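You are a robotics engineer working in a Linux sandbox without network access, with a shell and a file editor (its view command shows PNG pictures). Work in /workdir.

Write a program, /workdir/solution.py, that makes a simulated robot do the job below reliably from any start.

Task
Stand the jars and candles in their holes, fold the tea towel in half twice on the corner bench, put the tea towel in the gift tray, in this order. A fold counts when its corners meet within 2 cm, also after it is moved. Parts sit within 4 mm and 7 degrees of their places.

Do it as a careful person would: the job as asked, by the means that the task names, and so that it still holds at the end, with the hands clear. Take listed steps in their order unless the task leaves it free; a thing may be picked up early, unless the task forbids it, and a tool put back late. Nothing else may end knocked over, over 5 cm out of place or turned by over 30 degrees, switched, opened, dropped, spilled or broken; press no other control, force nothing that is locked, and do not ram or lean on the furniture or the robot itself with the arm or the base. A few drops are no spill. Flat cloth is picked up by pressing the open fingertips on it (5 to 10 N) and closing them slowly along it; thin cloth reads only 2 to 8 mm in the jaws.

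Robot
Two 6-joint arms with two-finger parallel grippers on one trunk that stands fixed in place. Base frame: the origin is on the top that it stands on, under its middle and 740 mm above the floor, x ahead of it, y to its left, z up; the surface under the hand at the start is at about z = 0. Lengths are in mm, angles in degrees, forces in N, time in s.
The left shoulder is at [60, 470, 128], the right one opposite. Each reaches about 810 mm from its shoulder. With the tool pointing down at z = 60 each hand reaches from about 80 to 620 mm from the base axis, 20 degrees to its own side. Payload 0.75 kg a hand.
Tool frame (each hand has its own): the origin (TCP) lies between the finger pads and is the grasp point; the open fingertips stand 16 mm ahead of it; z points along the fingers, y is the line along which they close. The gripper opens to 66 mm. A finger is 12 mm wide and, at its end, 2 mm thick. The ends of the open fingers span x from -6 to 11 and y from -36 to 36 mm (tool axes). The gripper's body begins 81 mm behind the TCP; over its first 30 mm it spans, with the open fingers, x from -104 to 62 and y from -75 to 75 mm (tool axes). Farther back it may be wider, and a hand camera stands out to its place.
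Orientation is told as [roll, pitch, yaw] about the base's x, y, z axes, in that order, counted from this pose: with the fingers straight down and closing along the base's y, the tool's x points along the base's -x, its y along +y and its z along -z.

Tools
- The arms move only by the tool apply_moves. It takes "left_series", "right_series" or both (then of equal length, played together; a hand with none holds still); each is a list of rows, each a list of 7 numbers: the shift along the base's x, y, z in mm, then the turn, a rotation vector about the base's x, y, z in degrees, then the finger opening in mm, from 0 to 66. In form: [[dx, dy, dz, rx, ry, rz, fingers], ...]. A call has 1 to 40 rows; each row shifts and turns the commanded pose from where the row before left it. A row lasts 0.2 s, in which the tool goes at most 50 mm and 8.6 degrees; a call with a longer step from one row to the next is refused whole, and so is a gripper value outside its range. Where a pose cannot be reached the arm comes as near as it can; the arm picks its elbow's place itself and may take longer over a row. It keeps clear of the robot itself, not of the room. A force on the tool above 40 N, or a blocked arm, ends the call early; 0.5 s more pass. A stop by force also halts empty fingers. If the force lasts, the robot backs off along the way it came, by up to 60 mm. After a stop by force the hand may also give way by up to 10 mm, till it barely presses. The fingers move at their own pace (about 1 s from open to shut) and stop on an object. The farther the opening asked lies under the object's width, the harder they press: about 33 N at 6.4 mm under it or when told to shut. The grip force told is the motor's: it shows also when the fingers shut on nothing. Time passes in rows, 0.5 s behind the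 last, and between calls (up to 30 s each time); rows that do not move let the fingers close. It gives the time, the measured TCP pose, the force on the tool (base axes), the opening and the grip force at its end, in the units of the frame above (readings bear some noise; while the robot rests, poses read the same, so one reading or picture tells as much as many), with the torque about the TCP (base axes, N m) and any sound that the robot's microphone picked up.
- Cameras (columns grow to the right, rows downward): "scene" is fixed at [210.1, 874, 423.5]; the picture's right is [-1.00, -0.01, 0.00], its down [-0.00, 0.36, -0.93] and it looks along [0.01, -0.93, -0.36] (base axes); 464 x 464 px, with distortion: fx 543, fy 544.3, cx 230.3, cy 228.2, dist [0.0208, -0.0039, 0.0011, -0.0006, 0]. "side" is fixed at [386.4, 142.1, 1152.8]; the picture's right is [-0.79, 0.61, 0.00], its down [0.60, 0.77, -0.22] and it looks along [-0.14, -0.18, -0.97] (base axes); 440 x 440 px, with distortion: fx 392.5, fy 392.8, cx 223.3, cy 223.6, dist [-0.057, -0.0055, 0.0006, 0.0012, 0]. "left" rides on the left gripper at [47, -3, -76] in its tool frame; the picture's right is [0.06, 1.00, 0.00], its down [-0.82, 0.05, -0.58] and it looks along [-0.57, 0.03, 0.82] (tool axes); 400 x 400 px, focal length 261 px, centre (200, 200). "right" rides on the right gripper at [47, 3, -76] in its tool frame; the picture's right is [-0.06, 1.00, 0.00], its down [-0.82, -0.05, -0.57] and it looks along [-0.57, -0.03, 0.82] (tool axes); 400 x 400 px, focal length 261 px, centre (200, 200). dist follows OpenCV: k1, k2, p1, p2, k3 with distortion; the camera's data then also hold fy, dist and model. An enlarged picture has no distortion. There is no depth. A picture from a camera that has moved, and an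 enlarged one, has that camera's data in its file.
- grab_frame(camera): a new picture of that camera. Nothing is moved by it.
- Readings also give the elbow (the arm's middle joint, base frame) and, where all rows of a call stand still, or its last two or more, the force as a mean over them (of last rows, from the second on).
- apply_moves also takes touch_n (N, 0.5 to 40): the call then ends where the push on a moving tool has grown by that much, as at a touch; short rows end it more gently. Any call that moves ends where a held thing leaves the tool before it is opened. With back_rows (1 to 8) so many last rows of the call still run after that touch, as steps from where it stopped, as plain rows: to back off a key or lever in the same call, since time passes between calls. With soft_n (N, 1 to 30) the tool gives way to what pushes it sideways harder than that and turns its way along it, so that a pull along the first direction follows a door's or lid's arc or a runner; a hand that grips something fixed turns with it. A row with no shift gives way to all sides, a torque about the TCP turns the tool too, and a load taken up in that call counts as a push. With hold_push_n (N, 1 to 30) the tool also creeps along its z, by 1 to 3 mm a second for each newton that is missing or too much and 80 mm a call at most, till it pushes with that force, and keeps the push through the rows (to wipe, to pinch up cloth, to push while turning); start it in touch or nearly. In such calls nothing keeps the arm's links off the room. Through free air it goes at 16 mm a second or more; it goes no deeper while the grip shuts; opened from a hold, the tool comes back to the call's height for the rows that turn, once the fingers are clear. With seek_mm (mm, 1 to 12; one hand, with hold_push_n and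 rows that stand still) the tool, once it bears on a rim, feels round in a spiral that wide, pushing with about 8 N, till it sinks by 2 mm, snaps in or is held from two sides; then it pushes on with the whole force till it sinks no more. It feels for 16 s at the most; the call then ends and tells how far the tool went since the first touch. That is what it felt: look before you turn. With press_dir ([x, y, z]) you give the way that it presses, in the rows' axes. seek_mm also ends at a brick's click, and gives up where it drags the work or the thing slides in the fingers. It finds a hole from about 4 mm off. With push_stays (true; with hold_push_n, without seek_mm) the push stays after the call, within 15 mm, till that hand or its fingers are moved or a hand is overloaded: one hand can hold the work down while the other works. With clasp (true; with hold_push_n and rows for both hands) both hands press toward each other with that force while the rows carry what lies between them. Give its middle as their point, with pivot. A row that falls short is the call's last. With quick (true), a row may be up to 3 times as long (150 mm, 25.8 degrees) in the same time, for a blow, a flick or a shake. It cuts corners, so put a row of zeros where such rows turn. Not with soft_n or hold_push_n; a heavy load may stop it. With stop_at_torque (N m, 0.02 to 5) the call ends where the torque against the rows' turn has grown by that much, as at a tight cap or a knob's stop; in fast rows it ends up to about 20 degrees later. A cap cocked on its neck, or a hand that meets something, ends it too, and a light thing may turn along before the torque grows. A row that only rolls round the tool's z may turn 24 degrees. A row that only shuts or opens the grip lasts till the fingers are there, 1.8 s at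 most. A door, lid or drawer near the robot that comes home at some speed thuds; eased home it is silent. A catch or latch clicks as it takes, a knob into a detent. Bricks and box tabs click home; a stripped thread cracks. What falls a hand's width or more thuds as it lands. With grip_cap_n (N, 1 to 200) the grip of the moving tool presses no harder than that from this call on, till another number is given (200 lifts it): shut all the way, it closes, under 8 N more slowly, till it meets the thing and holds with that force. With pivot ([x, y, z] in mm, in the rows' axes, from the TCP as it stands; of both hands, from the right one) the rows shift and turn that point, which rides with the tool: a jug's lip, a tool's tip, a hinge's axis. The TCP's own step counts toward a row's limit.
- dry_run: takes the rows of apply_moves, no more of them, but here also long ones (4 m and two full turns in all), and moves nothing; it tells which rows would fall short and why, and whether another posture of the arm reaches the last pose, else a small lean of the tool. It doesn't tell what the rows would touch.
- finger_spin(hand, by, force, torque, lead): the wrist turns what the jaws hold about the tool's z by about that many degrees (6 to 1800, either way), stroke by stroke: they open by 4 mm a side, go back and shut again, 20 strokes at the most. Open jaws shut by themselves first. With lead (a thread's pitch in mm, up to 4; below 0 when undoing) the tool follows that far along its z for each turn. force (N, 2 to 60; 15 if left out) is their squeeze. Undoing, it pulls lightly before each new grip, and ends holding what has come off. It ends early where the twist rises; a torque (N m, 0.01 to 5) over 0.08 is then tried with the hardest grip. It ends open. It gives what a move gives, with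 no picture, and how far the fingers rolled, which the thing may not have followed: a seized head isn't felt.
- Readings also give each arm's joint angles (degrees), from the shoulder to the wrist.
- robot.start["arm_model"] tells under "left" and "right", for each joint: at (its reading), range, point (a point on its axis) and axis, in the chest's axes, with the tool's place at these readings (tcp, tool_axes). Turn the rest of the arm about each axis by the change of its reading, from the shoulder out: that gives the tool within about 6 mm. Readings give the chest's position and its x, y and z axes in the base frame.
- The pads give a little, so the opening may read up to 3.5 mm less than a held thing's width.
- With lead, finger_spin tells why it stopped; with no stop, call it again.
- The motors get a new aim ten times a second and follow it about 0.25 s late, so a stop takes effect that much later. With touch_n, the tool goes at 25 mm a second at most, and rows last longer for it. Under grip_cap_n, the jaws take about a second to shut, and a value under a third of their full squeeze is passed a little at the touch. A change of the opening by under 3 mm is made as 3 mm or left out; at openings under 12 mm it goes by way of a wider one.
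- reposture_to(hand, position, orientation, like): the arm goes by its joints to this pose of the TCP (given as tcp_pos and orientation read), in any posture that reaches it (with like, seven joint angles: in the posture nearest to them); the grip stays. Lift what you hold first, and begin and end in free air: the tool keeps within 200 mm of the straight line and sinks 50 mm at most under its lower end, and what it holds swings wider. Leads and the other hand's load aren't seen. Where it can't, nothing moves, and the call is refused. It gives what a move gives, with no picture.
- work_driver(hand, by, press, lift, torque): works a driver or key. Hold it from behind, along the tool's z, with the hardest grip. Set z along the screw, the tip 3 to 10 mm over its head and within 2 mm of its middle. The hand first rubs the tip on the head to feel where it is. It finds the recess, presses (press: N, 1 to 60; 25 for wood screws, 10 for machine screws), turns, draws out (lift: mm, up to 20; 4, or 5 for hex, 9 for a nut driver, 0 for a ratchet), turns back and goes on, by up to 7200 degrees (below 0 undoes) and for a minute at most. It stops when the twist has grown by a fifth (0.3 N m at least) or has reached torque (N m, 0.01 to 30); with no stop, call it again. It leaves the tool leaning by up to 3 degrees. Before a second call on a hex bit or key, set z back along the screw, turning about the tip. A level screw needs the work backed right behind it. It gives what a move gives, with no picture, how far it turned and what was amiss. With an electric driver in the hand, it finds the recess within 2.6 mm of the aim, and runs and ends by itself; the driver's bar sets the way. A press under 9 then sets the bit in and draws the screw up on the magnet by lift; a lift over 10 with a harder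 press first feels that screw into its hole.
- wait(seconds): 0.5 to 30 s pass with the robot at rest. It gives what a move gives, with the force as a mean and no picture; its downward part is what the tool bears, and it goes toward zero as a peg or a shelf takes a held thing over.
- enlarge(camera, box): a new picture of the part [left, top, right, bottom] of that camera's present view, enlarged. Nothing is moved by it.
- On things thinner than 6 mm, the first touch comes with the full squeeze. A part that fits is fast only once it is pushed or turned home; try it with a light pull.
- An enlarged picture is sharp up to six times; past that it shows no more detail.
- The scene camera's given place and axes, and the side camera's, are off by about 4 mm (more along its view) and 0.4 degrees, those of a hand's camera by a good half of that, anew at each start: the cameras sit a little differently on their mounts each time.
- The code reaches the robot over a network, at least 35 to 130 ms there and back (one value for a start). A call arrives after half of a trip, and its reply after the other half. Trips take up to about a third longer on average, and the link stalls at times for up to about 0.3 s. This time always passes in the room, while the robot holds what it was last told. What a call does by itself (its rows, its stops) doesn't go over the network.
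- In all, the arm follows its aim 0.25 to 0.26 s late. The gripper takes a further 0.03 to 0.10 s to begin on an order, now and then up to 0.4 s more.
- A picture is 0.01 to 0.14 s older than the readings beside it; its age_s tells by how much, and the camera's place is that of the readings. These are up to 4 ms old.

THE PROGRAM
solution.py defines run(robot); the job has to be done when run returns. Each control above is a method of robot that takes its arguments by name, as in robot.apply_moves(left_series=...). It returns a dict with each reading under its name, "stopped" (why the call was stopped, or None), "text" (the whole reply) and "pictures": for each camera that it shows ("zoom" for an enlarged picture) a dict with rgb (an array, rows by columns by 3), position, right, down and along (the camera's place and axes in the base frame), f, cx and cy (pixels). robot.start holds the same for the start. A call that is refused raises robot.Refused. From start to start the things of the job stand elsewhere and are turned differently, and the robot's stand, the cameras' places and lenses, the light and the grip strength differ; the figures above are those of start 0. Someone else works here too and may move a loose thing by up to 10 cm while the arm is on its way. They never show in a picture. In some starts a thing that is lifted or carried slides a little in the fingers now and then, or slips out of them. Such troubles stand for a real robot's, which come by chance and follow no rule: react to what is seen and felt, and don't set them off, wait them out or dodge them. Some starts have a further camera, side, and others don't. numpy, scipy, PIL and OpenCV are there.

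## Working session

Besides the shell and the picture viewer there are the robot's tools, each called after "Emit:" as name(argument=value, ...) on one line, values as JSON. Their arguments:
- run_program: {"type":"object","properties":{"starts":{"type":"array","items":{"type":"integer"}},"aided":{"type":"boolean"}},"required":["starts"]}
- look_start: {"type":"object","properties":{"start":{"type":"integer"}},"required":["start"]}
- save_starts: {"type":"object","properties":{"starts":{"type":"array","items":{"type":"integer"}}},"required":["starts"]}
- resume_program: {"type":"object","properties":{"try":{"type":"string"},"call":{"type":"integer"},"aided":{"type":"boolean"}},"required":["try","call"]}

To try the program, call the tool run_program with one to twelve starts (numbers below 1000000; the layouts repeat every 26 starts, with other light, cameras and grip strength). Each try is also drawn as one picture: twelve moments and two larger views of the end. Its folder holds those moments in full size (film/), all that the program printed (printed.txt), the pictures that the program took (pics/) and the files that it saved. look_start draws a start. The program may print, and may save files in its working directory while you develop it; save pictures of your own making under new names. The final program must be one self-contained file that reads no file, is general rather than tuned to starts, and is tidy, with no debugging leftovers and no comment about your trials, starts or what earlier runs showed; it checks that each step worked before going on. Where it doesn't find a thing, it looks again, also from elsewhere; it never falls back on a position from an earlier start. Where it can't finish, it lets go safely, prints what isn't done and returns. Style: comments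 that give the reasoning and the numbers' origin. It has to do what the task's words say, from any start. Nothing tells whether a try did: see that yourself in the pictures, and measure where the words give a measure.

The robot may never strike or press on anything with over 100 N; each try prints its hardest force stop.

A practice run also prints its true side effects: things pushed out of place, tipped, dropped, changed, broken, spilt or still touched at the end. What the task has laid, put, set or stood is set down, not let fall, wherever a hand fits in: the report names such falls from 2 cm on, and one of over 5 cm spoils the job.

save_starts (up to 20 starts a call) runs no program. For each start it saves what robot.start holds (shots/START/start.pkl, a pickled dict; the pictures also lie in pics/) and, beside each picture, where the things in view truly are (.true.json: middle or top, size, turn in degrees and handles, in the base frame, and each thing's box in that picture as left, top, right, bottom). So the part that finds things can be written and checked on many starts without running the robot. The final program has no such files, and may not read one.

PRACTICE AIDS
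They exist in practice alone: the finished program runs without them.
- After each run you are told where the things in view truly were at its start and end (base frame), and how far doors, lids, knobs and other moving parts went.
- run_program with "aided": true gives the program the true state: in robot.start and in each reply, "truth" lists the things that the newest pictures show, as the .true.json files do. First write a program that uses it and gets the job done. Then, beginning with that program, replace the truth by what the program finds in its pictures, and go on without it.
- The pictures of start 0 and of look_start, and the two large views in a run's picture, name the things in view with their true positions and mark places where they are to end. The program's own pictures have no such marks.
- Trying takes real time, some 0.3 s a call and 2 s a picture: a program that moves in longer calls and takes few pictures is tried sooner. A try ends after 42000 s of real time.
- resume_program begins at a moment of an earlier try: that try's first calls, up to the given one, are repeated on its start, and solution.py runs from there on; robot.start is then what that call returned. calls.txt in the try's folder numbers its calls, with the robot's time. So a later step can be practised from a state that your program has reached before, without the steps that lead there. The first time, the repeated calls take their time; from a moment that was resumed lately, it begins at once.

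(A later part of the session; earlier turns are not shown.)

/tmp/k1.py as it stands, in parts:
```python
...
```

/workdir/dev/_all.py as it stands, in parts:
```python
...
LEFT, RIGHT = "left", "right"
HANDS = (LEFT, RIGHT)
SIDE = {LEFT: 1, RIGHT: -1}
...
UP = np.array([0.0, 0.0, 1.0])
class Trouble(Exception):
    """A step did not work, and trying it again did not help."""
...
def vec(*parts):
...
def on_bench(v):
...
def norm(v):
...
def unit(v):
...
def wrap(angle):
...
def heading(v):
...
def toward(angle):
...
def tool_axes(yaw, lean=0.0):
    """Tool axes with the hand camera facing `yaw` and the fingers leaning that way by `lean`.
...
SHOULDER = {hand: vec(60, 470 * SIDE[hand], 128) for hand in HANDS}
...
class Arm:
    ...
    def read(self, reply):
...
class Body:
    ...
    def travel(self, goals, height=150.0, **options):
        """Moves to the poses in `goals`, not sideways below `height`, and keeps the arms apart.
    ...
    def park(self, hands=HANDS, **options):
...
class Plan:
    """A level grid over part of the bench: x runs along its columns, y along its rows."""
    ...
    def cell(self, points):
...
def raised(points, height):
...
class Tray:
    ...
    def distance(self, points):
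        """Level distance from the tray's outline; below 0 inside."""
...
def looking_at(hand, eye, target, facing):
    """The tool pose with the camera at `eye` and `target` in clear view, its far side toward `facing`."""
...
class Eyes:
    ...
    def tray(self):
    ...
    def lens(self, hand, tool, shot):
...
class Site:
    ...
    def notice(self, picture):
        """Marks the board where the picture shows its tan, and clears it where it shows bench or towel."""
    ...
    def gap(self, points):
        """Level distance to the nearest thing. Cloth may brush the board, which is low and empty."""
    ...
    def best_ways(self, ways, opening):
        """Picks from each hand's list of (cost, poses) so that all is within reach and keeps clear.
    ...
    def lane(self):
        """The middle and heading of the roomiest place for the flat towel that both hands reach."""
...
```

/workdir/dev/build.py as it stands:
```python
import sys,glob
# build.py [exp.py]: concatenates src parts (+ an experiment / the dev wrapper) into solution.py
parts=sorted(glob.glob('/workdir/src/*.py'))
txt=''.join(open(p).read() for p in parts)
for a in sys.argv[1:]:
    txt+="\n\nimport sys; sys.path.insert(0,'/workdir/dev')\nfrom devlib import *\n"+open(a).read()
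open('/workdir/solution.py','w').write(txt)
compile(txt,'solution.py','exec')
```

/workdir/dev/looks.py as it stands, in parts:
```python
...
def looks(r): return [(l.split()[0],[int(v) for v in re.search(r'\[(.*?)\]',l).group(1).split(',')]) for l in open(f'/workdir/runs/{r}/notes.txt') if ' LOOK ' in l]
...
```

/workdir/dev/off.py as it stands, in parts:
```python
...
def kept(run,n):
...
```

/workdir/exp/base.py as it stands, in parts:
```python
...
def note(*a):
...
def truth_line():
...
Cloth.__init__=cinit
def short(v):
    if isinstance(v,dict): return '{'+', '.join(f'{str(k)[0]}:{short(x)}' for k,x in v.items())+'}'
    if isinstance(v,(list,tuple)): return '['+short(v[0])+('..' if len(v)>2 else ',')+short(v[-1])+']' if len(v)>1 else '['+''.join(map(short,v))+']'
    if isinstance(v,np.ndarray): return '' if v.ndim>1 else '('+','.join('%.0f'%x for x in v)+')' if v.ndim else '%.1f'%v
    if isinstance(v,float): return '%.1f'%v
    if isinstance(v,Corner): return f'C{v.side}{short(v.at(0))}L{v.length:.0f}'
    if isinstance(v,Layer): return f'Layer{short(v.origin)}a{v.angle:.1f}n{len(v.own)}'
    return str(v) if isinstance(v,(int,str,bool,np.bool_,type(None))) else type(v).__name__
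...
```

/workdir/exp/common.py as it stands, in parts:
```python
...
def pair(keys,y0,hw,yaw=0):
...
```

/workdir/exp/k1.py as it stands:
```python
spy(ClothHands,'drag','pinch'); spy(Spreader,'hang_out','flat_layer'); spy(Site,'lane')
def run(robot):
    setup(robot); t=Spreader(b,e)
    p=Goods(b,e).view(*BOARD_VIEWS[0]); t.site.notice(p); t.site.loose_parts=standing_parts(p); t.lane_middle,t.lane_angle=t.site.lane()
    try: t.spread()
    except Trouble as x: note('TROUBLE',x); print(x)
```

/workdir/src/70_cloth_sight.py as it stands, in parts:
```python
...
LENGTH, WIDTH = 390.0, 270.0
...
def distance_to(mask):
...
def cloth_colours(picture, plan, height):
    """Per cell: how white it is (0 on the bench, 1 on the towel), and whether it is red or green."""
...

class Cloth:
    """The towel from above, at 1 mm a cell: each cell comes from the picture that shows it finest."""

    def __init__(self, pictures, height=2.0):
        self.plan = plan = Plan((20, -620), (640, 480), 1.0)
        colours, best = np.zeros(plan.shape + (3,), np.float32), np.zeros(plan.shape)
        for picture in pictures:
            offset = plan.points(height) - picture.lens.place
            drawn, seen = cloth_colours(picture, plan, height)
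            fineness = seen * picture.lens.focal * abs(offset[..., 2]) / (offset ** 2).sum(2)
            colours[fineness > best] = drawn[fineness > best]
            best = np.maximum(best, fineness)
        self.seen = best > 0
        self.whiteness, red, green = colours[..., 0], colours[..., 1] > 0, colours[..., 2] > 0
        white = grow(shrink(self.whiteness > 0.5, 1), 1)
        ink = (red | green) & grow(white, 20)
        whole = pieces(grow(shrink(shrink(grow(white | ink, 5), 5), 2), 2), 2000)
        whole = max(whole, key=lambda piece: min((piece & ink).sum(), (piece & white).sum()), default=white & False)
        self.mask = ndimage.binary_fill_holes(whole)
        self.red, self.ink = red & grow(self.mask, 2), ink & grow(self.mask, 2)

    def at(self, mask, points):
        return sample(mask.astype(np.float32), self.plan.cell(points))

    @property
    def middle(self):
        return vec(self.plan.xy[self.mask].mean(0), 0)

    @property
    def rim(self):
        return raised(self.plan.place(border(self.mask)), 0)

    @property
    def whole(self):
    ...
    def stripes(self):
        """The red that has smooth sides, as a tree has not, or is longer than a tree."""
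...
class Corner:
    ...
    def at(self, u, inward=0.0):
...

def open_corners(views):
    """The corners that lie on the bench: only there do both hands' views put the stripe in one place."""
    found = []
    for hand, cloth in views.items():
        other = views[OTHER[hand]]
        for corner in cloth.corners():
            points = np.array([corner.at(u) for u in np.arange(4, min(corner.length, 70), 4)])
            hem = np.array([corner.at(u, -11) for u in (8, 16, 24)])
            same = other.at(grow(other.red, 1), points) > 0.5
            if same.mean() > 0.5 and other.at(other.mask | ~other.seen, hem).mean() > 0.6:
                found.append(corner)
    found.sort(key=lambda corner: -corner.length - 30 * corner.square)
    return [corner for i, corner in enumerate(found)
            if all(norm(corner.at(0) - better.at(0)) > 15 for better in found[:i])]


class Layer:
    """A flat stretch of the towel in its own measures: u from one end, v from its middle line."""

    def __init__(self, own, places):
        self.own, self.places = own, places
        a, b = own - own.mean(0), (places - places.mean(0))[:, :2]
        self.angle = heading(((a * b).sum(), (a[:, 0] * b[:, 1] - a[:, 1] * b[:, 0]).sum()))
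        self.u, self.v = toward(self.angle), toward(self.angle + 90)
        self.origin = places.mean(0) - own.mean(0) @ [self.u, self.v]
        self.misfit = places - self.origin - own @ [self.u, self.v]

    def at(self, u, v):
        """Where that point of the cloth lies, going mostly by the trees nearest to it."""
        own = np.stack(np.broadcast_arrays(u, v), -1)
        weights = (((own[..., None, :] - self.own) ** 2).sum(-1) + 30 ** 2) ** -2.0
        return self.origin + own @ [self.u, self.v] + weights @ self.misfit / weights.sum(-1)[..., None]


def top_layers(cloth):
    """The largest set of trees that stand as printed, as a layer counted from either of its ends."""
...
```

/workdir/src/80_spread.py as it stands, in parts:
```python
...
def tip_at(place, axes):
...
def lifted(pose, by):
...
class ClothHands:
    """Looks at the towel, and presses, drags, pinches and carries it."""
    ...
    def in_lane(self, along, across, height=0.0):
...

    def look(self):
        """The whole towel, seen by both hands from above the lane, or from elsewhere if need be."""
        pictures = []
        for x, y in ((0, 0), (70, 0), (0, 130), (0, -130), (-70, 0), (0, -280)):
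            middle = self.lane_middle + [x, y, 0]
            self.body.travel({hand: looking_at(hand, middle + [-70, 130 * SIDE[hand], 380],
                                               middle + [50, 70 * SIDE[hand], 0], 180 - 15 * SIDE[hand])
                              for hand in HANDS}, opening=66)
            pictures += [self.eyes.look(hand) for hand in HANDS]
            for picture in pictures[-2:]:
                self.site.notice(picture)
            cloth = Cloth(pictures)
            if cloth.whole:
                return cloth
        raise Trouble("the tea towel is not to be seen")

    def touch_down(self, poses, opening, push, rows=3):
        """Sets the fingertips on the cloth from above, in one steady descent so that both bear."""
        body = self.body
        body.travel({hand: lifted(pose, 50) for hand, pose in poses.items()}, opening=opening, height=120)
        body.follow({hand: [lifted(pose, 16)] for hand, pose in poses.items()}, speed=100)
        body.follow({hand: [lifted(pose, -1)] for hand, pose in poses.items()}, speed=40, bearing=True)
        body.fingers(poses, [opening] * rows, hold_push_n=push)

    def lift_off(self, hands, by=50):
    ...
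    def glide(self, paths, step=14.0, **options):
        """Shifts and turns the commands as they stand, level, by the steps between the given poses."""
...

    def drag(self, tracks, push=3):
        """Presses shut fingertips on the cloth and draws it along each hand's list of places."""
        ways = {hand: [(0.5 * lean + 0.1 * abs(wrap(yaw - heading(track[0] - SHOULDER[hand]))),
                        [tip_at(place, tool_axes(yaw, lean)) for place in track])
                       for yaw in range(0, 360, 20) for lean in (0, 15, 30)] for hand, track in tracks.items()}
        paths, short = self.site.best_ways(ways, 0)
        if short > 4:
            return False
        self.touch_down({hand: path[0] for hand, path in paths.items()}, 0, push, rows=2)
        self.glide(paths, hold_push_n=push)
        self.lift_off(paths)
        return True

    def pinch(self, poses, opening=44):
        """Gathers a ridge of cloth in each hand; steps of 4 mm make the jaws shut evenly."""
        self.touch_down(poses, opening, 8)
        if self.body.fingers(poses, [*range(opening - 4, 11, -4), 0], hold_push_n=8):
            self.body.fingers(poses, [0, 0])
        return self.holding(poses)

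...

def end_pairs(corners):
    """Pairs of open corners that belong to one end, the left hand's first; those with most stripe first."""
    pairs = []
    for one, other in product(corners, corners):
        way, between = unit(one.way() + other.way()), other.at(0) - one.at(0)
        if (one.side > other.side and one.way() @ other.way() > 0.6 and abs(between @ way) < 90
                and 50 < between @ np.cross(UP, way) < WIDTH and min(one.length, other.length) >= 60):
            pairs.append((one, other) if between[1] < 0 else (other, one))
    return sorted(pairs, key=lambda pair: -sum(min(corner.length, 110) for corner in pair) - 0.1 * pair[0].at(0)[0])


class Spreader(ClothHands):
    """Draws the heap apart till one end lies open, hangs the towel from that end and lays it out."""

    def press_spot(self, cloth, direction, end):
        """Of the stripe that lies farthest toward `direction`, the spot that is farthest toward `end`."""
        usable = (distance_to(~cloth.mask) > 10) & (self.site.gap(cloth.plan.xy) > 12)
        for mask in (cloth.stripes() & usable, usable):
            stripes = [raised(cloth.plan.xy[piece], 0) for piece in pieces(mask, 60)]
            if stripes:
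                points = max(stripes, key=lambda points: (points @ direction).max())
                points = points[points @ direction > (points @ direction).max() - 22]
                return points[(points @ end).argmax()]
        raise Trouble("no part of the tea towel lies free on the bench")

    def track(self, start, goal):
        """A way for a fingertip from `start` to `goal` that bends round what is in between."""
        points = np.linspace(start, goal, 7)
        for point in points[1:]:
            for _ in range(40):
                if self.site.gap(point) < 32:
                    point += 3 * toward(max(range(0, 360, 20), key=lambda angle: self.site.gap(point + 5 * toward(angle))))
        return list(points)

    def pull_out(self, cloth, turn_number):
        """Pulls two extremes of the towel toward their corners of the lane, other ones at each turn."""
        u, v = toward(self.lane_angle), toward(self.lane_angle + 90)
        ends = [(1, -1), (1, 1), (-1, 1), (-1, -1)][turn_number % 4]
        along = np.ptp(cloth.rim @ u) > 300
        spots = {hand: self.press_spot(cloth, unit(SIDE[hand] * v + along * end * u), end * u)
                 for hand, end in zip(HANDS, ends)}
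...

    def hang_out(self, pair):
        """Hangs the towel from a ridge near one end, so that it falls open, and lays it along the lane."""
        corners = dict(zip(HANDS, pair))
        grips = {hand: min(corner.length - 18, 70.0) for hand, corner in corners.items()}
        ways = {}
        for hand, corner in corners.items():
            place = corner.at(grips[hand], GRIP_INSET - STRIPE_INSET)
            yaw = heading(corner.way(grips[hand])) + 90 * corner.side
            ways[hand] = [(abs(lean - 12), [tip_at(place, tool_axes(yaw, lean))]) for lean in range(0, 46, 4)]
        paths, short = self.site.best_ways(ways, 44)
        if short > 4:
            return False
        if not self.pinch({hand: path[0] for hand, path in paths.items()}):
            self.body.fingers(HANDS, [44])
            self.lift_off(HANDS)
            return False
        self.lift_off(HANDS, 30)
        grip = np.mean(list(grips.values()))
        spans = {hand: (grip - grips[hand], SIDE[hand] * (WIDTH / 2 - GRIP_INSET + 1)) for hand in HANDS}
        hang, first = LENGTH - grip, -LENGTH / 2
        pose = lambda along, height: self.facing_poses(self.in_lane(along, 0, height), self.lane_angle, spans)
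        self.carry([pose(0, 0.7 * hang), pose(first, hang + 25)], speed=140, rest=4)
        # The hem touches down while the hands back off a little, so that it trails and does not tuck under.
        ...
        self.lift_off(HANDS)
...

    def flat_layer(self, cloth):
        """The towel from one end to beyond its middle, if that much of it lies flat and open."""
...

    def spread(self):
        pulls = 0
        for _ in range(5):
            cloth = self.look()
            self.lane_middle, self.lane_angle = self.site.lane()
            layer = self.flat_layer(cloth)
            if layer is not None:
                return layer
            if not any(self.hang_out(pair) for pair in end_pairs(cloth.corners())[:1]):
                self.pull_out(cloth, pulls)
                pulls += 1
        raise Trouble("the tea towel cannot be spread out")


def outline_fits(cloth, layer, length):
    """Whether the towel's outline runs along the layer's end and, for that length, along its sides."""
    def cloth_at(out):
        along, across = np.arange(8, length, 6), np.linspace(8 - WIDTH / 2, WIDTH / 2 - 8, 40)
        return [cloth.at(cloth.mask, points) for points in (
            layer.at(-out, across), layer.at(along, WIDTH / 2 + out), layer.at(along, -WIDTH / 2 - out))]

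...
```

View /workdir/viz/a.png

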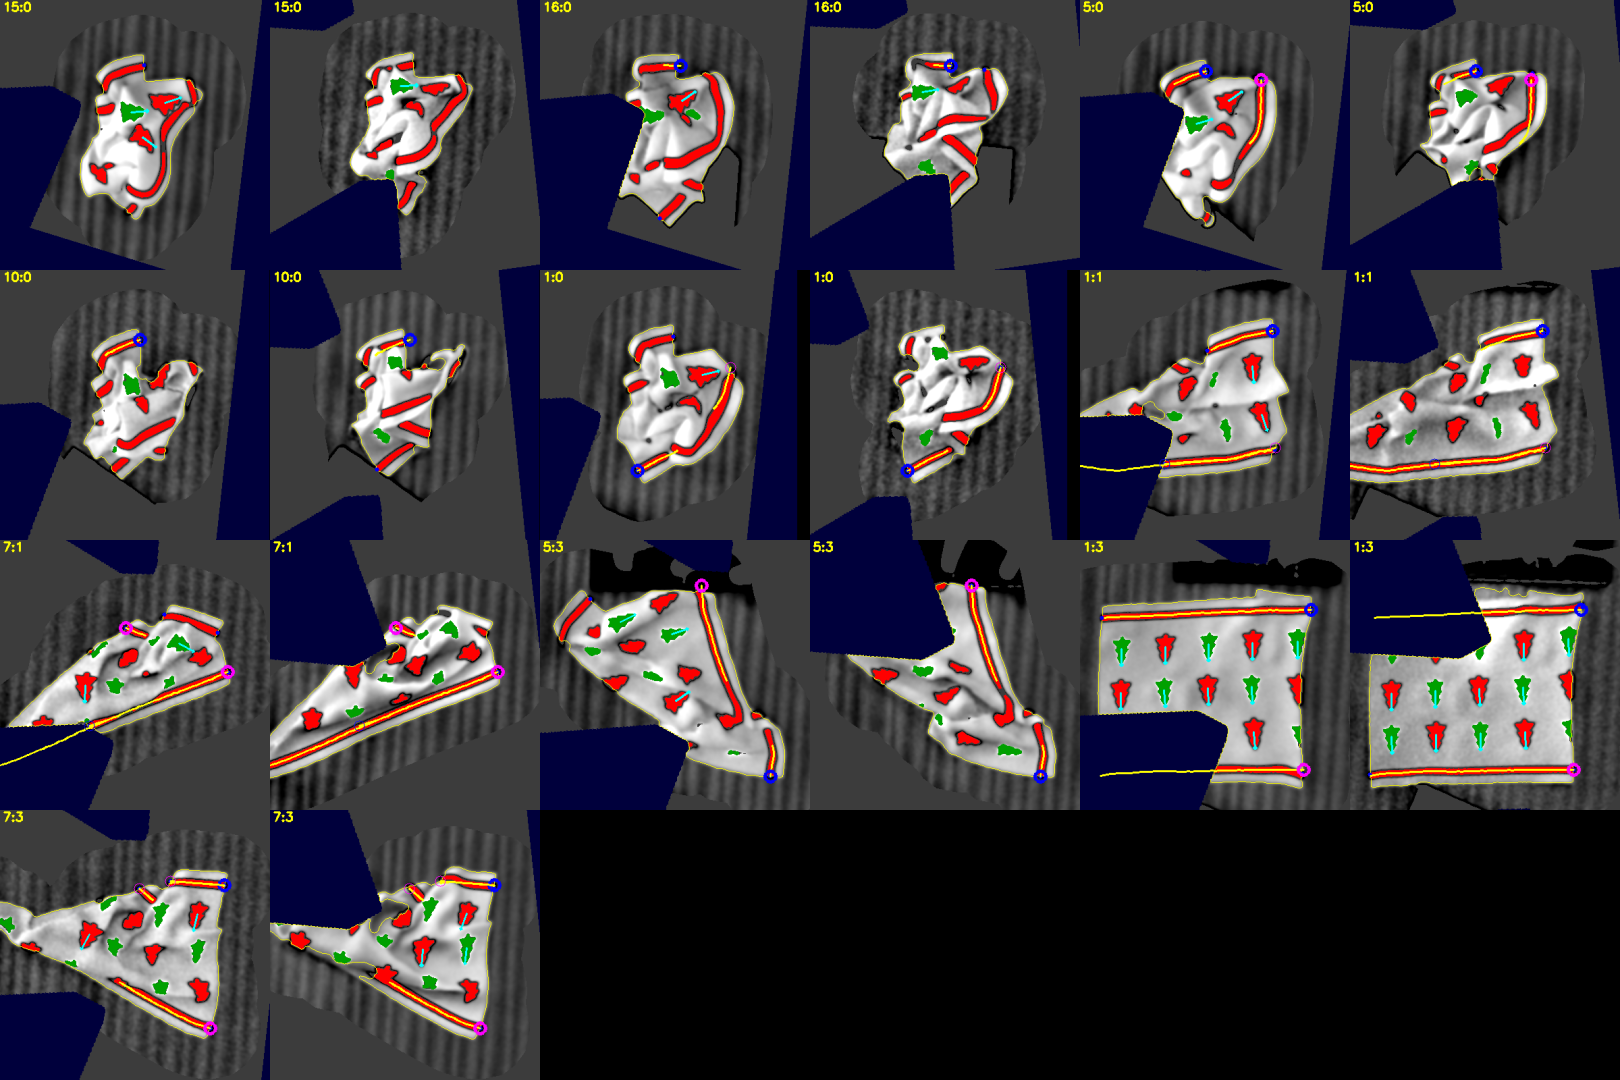

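```bash
cd /workdir; python3 - <<'E'
s=open('src/70_cloth_sight.py').read()
a=s.index("class Cloth:"); b=s.index("        self.seen = best > 0")
s=s[:a]+'''class Cloth:
    """The towel from above, at 1 mm a cell.

    Each cell comes from the picture that shows it finest, or from the `favoured` hand's if that shows it."""

    plan = Plan((20, -620), (640, 480), 1.0)

    def __init__(self, pictures, height=2.0, favoured=None):
        colours, best = np.zeros(self.plan.shape + (3,), np.float32), np.zeros(self.plan.shape)
        for picture in pictures:
            if not hasattr(picture, "drawn"):
                offset = self.plan.points(height) - picture.lens.place
                drawn, seen = cloth_colours(picture, self.plan, height)
                picture.drawn = drawn, seen * picture.lens.focal * abs(offset[..., 2]) / (offset ** 2).sum(2)
            fineness = picture.drawn[1] * (100 if picture.hand == favoured else 1)
            colours[fineness > best] = picture.drawn[0][fineness > best]
            best = np.maximum(best, fineness)
        self.pictures = pictures
'''+s[b:]
a=s.index("def open_corners"); b=s.index("class Layer:")
s=s[:a]+'''def open_corners(cloth):
    """The corners that either hand sees; raised cloth hides some of them from the other one."""
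    found = [corner for hand in HANDS for corner in Cloth(cloth.pictures, favoured=hand).corners()]
    found.sort(key=lambda corner: -corner.length - 30 * corner.square)
    return [corner for i, corner in enumerate(found)
            if all(norm(corner.at(0) - better.at(0)) > 15 for better in found[:i])]


'''+s[b:]
s=s.replace('''    @property
    def whole(self):''','''    def farthest_from(self, place):
        rim = self.rim
        return rim[np.linalg.norm(rim - place, axis=1).argmax()]

    @property
    def span(self):
        end = self.farthest_from(self.middle)
        return norm(self.farthest_from(end) - end)

    @property
    def whole(self):''')
open('src/70_cloth_sight.py','w').write(s)

s=open('src/80_spread.py').read()
a=s.index("    def look(self):"); b=s.index("    def touch_down(")
s=s[:a]+'''    def look(self, height=2.0):
        """The whole towel, seen by both hands from above the lane, or from elsewhere if need be."""
        pictures = []
        for x, y in ((0, 0), (70, 0), (0, 130), (0, -130), (-70, 0), (0, -280)):
            middle = self.lane_middle + [x, y, 0]
            self.body.travel({hand: looking_at(hand, middle + [-60, 130 * SIDE[hand], 380],
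                                               middle + [80, 50 * SIDE[hand], 0], 180 - 15 * SIDE[hand])
                              for hand in HANDS}, opening=66)
            pictures += [self.eyes.look(hand) for hand in HANDS]
            for picture in pictures[-2:]:
                self.site.notice(picture)
            cloth = Cloth(pictures, height)
            if cloth.whole:
                return Cloth(pictures + [self.eyes.look(hand, cloth.rim[::20], 50) for hand in HANDS], height)
        raise Trouble("the tea towel is not to be seen")

'''+s[b:]
s=s.replace('''        body = self.body
        body.travel({hand: lifted(pose, 50)''','''        body = self.body
        for hand in HANDS:
            if hand not in poses and body.arm[hand].place[2] > 100 and abs(body.arm[hand].place[1]) < 300:
                body.park([hand])
        body.travel({hand: lifted(pose, 50)''')
a=s.index("    def drag(self"); b=s.index("    def pinch(")
s=s[:a]+'''    def drag(self, tracks, twist=0.0, push=3):
        """Presses shut fingertips on the cloth and draws it along each hand's list of places."""
        ways = {hand: [(0.5 * lean + 0.1 * abs(wrap(yaw + twist / 2 - heading(track[0] - SHOULDER[hand]))),
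                        [tip_at(place, tool_axes(yaw + turned, lean))
                         for place, turned in zip(track, np.linspace(0, twist, len(track)))])
                       for yaw in range(0, 360, 20) for lean in (0, 15, 30)] for hand, track in tracks.items()}
        paths, short = self.site.best_ways(ways, 0)
        if short > 4:
            return False
        self.touch_down({hand: path[0] for hand, path in paths.items()}, 0, push, rows=2)
        self.glide(paths, hold_push_n=push)
        self.lift_off(paths)
        return True

'''+s[b:]
a=s.index("def end_pairs"); b=s.index("    def hang_out(")
s=s[:a]+'''def end_pairs(corners):
    """Pairs of open corners that belong to one end, the left hand's first; those with most stripe first."""
    pairs = []
    for one, other in product(corners, corners):
        way, between = unit(one.way() + other.way()), other.at(0) - one.at(0)
        if (one.side > other.side and one.way() @ other.way() > 0.4 and abs(between @ way) < 90
                and 40 < between @ np.cross(UP, way) < WIDTH and one.length + other.length > 150):
            pairs.append((one, other) if between[1] < 0 else (other, one))
    return sorted(pairs, key=lambda pair: -sum(min(corner.length, 110) for corner in pair) - 0.1 * pair[0].at(0)[0])


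class Spreader(ClothHands):
    """Draws the heap apart till one end lies open, hangs the towel from that end and lays it out.

    Fingers press only where a single layer lies: a fold that is pressed stays as a kink."""

    def press_spot(self, cloth, corners, direction):
        """A spot at the open corner, or else on the stripe, that lies farthest toward `direction`."""
        outermost = (cloth.rim @ direction).max()
        spots = [corner.at(16, 1) for corner in corners if corner.square and corner.at(0) @ direction > outermost - 50]
        usable = distance_to(~cloth.mask) > 10
        spots = spots or raised(cloth.plan.xy[cloth.stripes() & usable], 0).tolist() or raised(cloth.plan.xy[usable], 0)
        return vec(max(spots, key=lambda spot: spot @ direction))

    def track(self, start, goal):
        """A way for a fingertip from `start` to `goal` that bends round what is in between."""
        def room(point):
            return min([self.site.gap(point)] + [norm(on_bench(point - part.foot)) - 25 for part in self.site.loose_parts])

        points = np.linspace(start, goal, 7)
        for point in points[1:]:
            for _ in range(40):
                if room(point) < 32:
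                    point += 3 * toward(max(range(0, 360, 20), key=lambda angle: room(point + 5 * toward(angle))))
        return list(points)

    def draw_off_tray(self, cloth, corners):
        """Drags the heap by its corner away from the tray; it trails behind, about 310 mm long."""
        spot = self.press_spot(cloth, corners, toward(90))
        tail = cloth.rim[self.eyes.tray.distance(cloth.rim).argmin()]

        def score(goal):
            trail = np.linspace(goal, goal + min(norm(tail - goal), 310) * unit(tail - goal), 8)
            return min(self.eyes.tray.distance(trail).min(), 45) + 0.04 * min(goal[0], 490) - 0.03 * norm(goal - spot)

        goals = [vec(x, y, 0) for x in range(130, 531, 20) for y in range(-60, 341, 15)]
        for goal in sorted((goal for goal in goals if self.site.gap(goal) > 30), key=score, reverse=True)[:30:3]:
            # The corner turns with the heap that trails it.
            twist = wrap(heading(goal - tail) - heading(spot - tail))
            if self.drag({LEFT: self.track(spot, goal)}, max(twist, 0)):
                return True
        return False

    def pull_apart(self, cloth, corners):
        """Pulls the heap's two ends apart along a diagonal of the lane, to 390 of their 430 mm."""
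        axis = unit(cloth.farthest_from(cloth.middle) - cloth.middle)
        axis = axis * np.sign(axis[1]) if cloth.span > 280 else toward(90)
        spots = {hand: self.press_spot(cloth, corners, SIDE[hand] * axis) for hand in HANDS}
        end = 1 if heading(spots[LEFT] - spots[RIGHT]) < 105 else -1
        goal = self.in_lane(170 * end, 95)
        tracks = {LEFT: self.track(spots[LEFT], vec(goal[0], max(goal[1], spots[LEFT][1]), 0))}
        tracks[RIGHT] = self.track(spots[RIGHT], tracks[LEFT][-1] - 390 * toward(90 - 63 * end))
        return self.drag(tracks)

    def widen(self, pair):
        """Draws the longer stripe of an end away from the shorter one, which comes free by that."""
        short, long = sorted(pair, key=lambda corner: corner.length)
        spot, out = long.at(20 if long.square else 80, 1), -long.side * np.cross(UP, long.way())
        goal = spot + (205 - (spot - short.at(20)) @ out) * out
        hands = sorted(HANDS, key=lambda hand: norm(goal - SHOULDER[hand]))
        return any(self.drag({hand: self.track(spot, goal)}) for hand in hands)

'''+s[b:]
s=s.replace("min(corner.length - 18, 70.0)","float(np.clip(corner.length - 28, 30, 70 if corner.square else 80))")
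a=s.index("    def spread(self):"); b=s.index("def outline_fits")
s=s[:a]+'''    def spread(self):
        widened = False
        for _ in range(6):
            cloth = self.look()
            self.lane_middle, self.lane_angle = self.site.lane()
            layer = self.flat_layer(cloth)
            if layer is not None:
                return layer
            corners = open_corners(cloth)
            pairs = end_pairs(corners) if cloth.span > 290 else []
            if pairs and not widened and norm(pairs[0][0].at(40) - pairs[0][1].at(40)) < 150 and self.widen(pairs[0]):
                widened = True
            elif pairs and self.hang_out(pairs[0]):
                widened = False
            elif not (self.eyes.tray.distance(cloth.rim).min() < 8 and self.draw_off_tray(cloth, corners)):
                self.pull_apart(cloth, corners)
        raise Trouble("the tea towel cannot be spread out")


'''+s[b:]
open('src/80_spread.py','w').write(s)
s=open('exp/base.py').read()
a=s.index("_cinit="); b=s.index("def short(")
s=s[:a]+'''_clook=ClothHands.look
def clook(self,*a,**k):
    c=_clook(self,*a,**k); note('LOOK',[p.n for p in c.pictures],truth_line()); return c
ClothHands.look=clook
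'''+s[b:]
open('exp/base.py','w').write(s)
E
sed -i "s/spy(Spreader,'hang_out','flat_layer'); spy(Site,'lane')/spy(Spreader,'hang_out','widen','pull_apart','draw_off_tray')/; s/try: t.spread()/try: note('FLAT',short(t.spread()))/" exp/k1.py
python3 dev/build.py exp/base.py exp/k1.py; cd dev; python3 - <<'E'
from looks import *
for s,k in ((15,0),(16,0),(5,0),(10,0),(1,0),(1,1),(7,1),(5,3),(1,3),(7,3)):
    r=f'085_start{s}'; c=Cloth([kept(r,n) for n in looks(r)[k][1]]); K=open_corners(c); f=lambda k:(k.side,k.at(0)[:2].round().tolist(),int(k.length),int(k.square))
    print(s,k,int(c.span),[f(k) for k in K],'PAIR',[[f(k)[1] for k in p] for p in end_pairs(K)][:1],[outline_fits(c,l,215) for l in top_layers(c)])
E
```

```text
15 0 237 [(1, [429.0, -4.0], 51, 1), (1, [407.0, -222.0], 48, 1)] PAIR [] []
16 0 254 [(1, [399.0, 79.0], 56, 1), (-1, [454.0, 72.0], 52, 1), (1, [373.0, -148.0], 45, 1)] PAIR [] []
5 0 246 [(-1, [458.0, 60.0], 98, 1), (1, [376.0, 73.0], 51, 1)] PAIR [] []
10 0 205 [(1, [448.0, 185.0], 56, 1), (1, [399.0, -7.0], 40, 1)] PAIR [] []
1 0 237 [(1, [403.0, -125.0], 66, 1), (1, [456.0, 74.0], 46, 1), (-1, [541.0, 28.0], 67, 0)] PAIR [] []
1 1 420 [(1, [141.0, -85.0], 362, 1), (-1, [499.0, -76.0], 362, 0), (-1, [399.0, 71.0], 96, 1), (1, [496.0, 100.0], 96, 1)] PAIR [[[496.0, 100.0], [499.0, -76.0]]] []
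7 1 422 [(1, [146.0, -83.0], 391, 1), (-1, [509.0, 62.0], 387, 1), (1, [494.0, 120.0], 40, 1), (-1, [415.0, 147.0], 30, 1), (-1, [358.0, 127.0], 30, 1)] PAIR [[[494.0, 120.0], [509.0, 62.0]]] []
5 3 409 [(-1, [367.0, 243.0], 146, 1), (1, [202.0, 223.0], 61, 1), (1, [469.0, -40.0], 46, 1)] PAIR [[[367.0, 243.0], [202.0, 223.0]]] []
1 3 418 [(-1, [165.0, 114.0], 312, 1), (1, [477.0, 130.0], 312, 1), (-1, [464.0, -111.0], 302, 1), (1, [162.0, -118.0], 297, 1)] PAIR [[[477.0, 130.0], [464.0, -111.0]]] [np.False_, np.True_]
7 3 394 [(-1, [495.0, -70.0], 151, 1), (1, [516.0, 142.0], 81, 1), (-1, [436.0, 148.0], 80, 0), (-1, [390.0, 137.0], 26, 0)] PAIR [[[516.0, 142.0], [495.0, -70.0]]] []
```

```bash
cd /workdir; python3 - <<'E'
s=open('src/80_spread.py').read()
a=s.index("        outermost = (cloth.rim"); b=s.index("    def track(")
s=s[:a]+'''        def merit(corner):
            # A square fold looks like a corner, but has no opposite one that is of the same hand.
            opposite = any(other.side == corner.side and norm(other.at(0) - corner.at(0)) > 170 for other in corners)
            return corner.at(16) @ direction + 20 * opposite + 0.08 * corner.at(0)[0]

        outermost = (cloth.rim @ direction).max()
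        outer = [corner for corner in corners if corner.square and corner.at(0) @ direction > outermost - 50]
        if outer:
            return max(outer, key=merit).at(16, 1)
        inside = distance_to(~cloth.mask) > 10
        stripes = cloth.stripes() & inside
        spots = raised(cloth.plan.xy[stripes if stripes.any() else inside], 0)
        return spots[(spots @ direction).argmax()]

'''+s[b:]
s=s.replace('''        end = 1 if heading(spots[LEFT] - spots[RIGHT]) < 105 else -1
        goal = self.in_lane(170 * end, 95)
''','''        goal = self.in_lane(170, 95)
''').replace("toward(90 - 63 * end)","toward(27)")
s=s.replace("self.eyes.tray.distance(cloth.rim).min() < 8 and self.draw_off_tray(cloth, corners)","self.eyes.tray.distance(cloth.rim).min() < 2 and self.draw_off_tray(cloth, corners)")
open('src/80_spread.py','w').write(s)
E
python3 dev/build.py exp/base.py exp/k1.py
```

```text
(no output)
```

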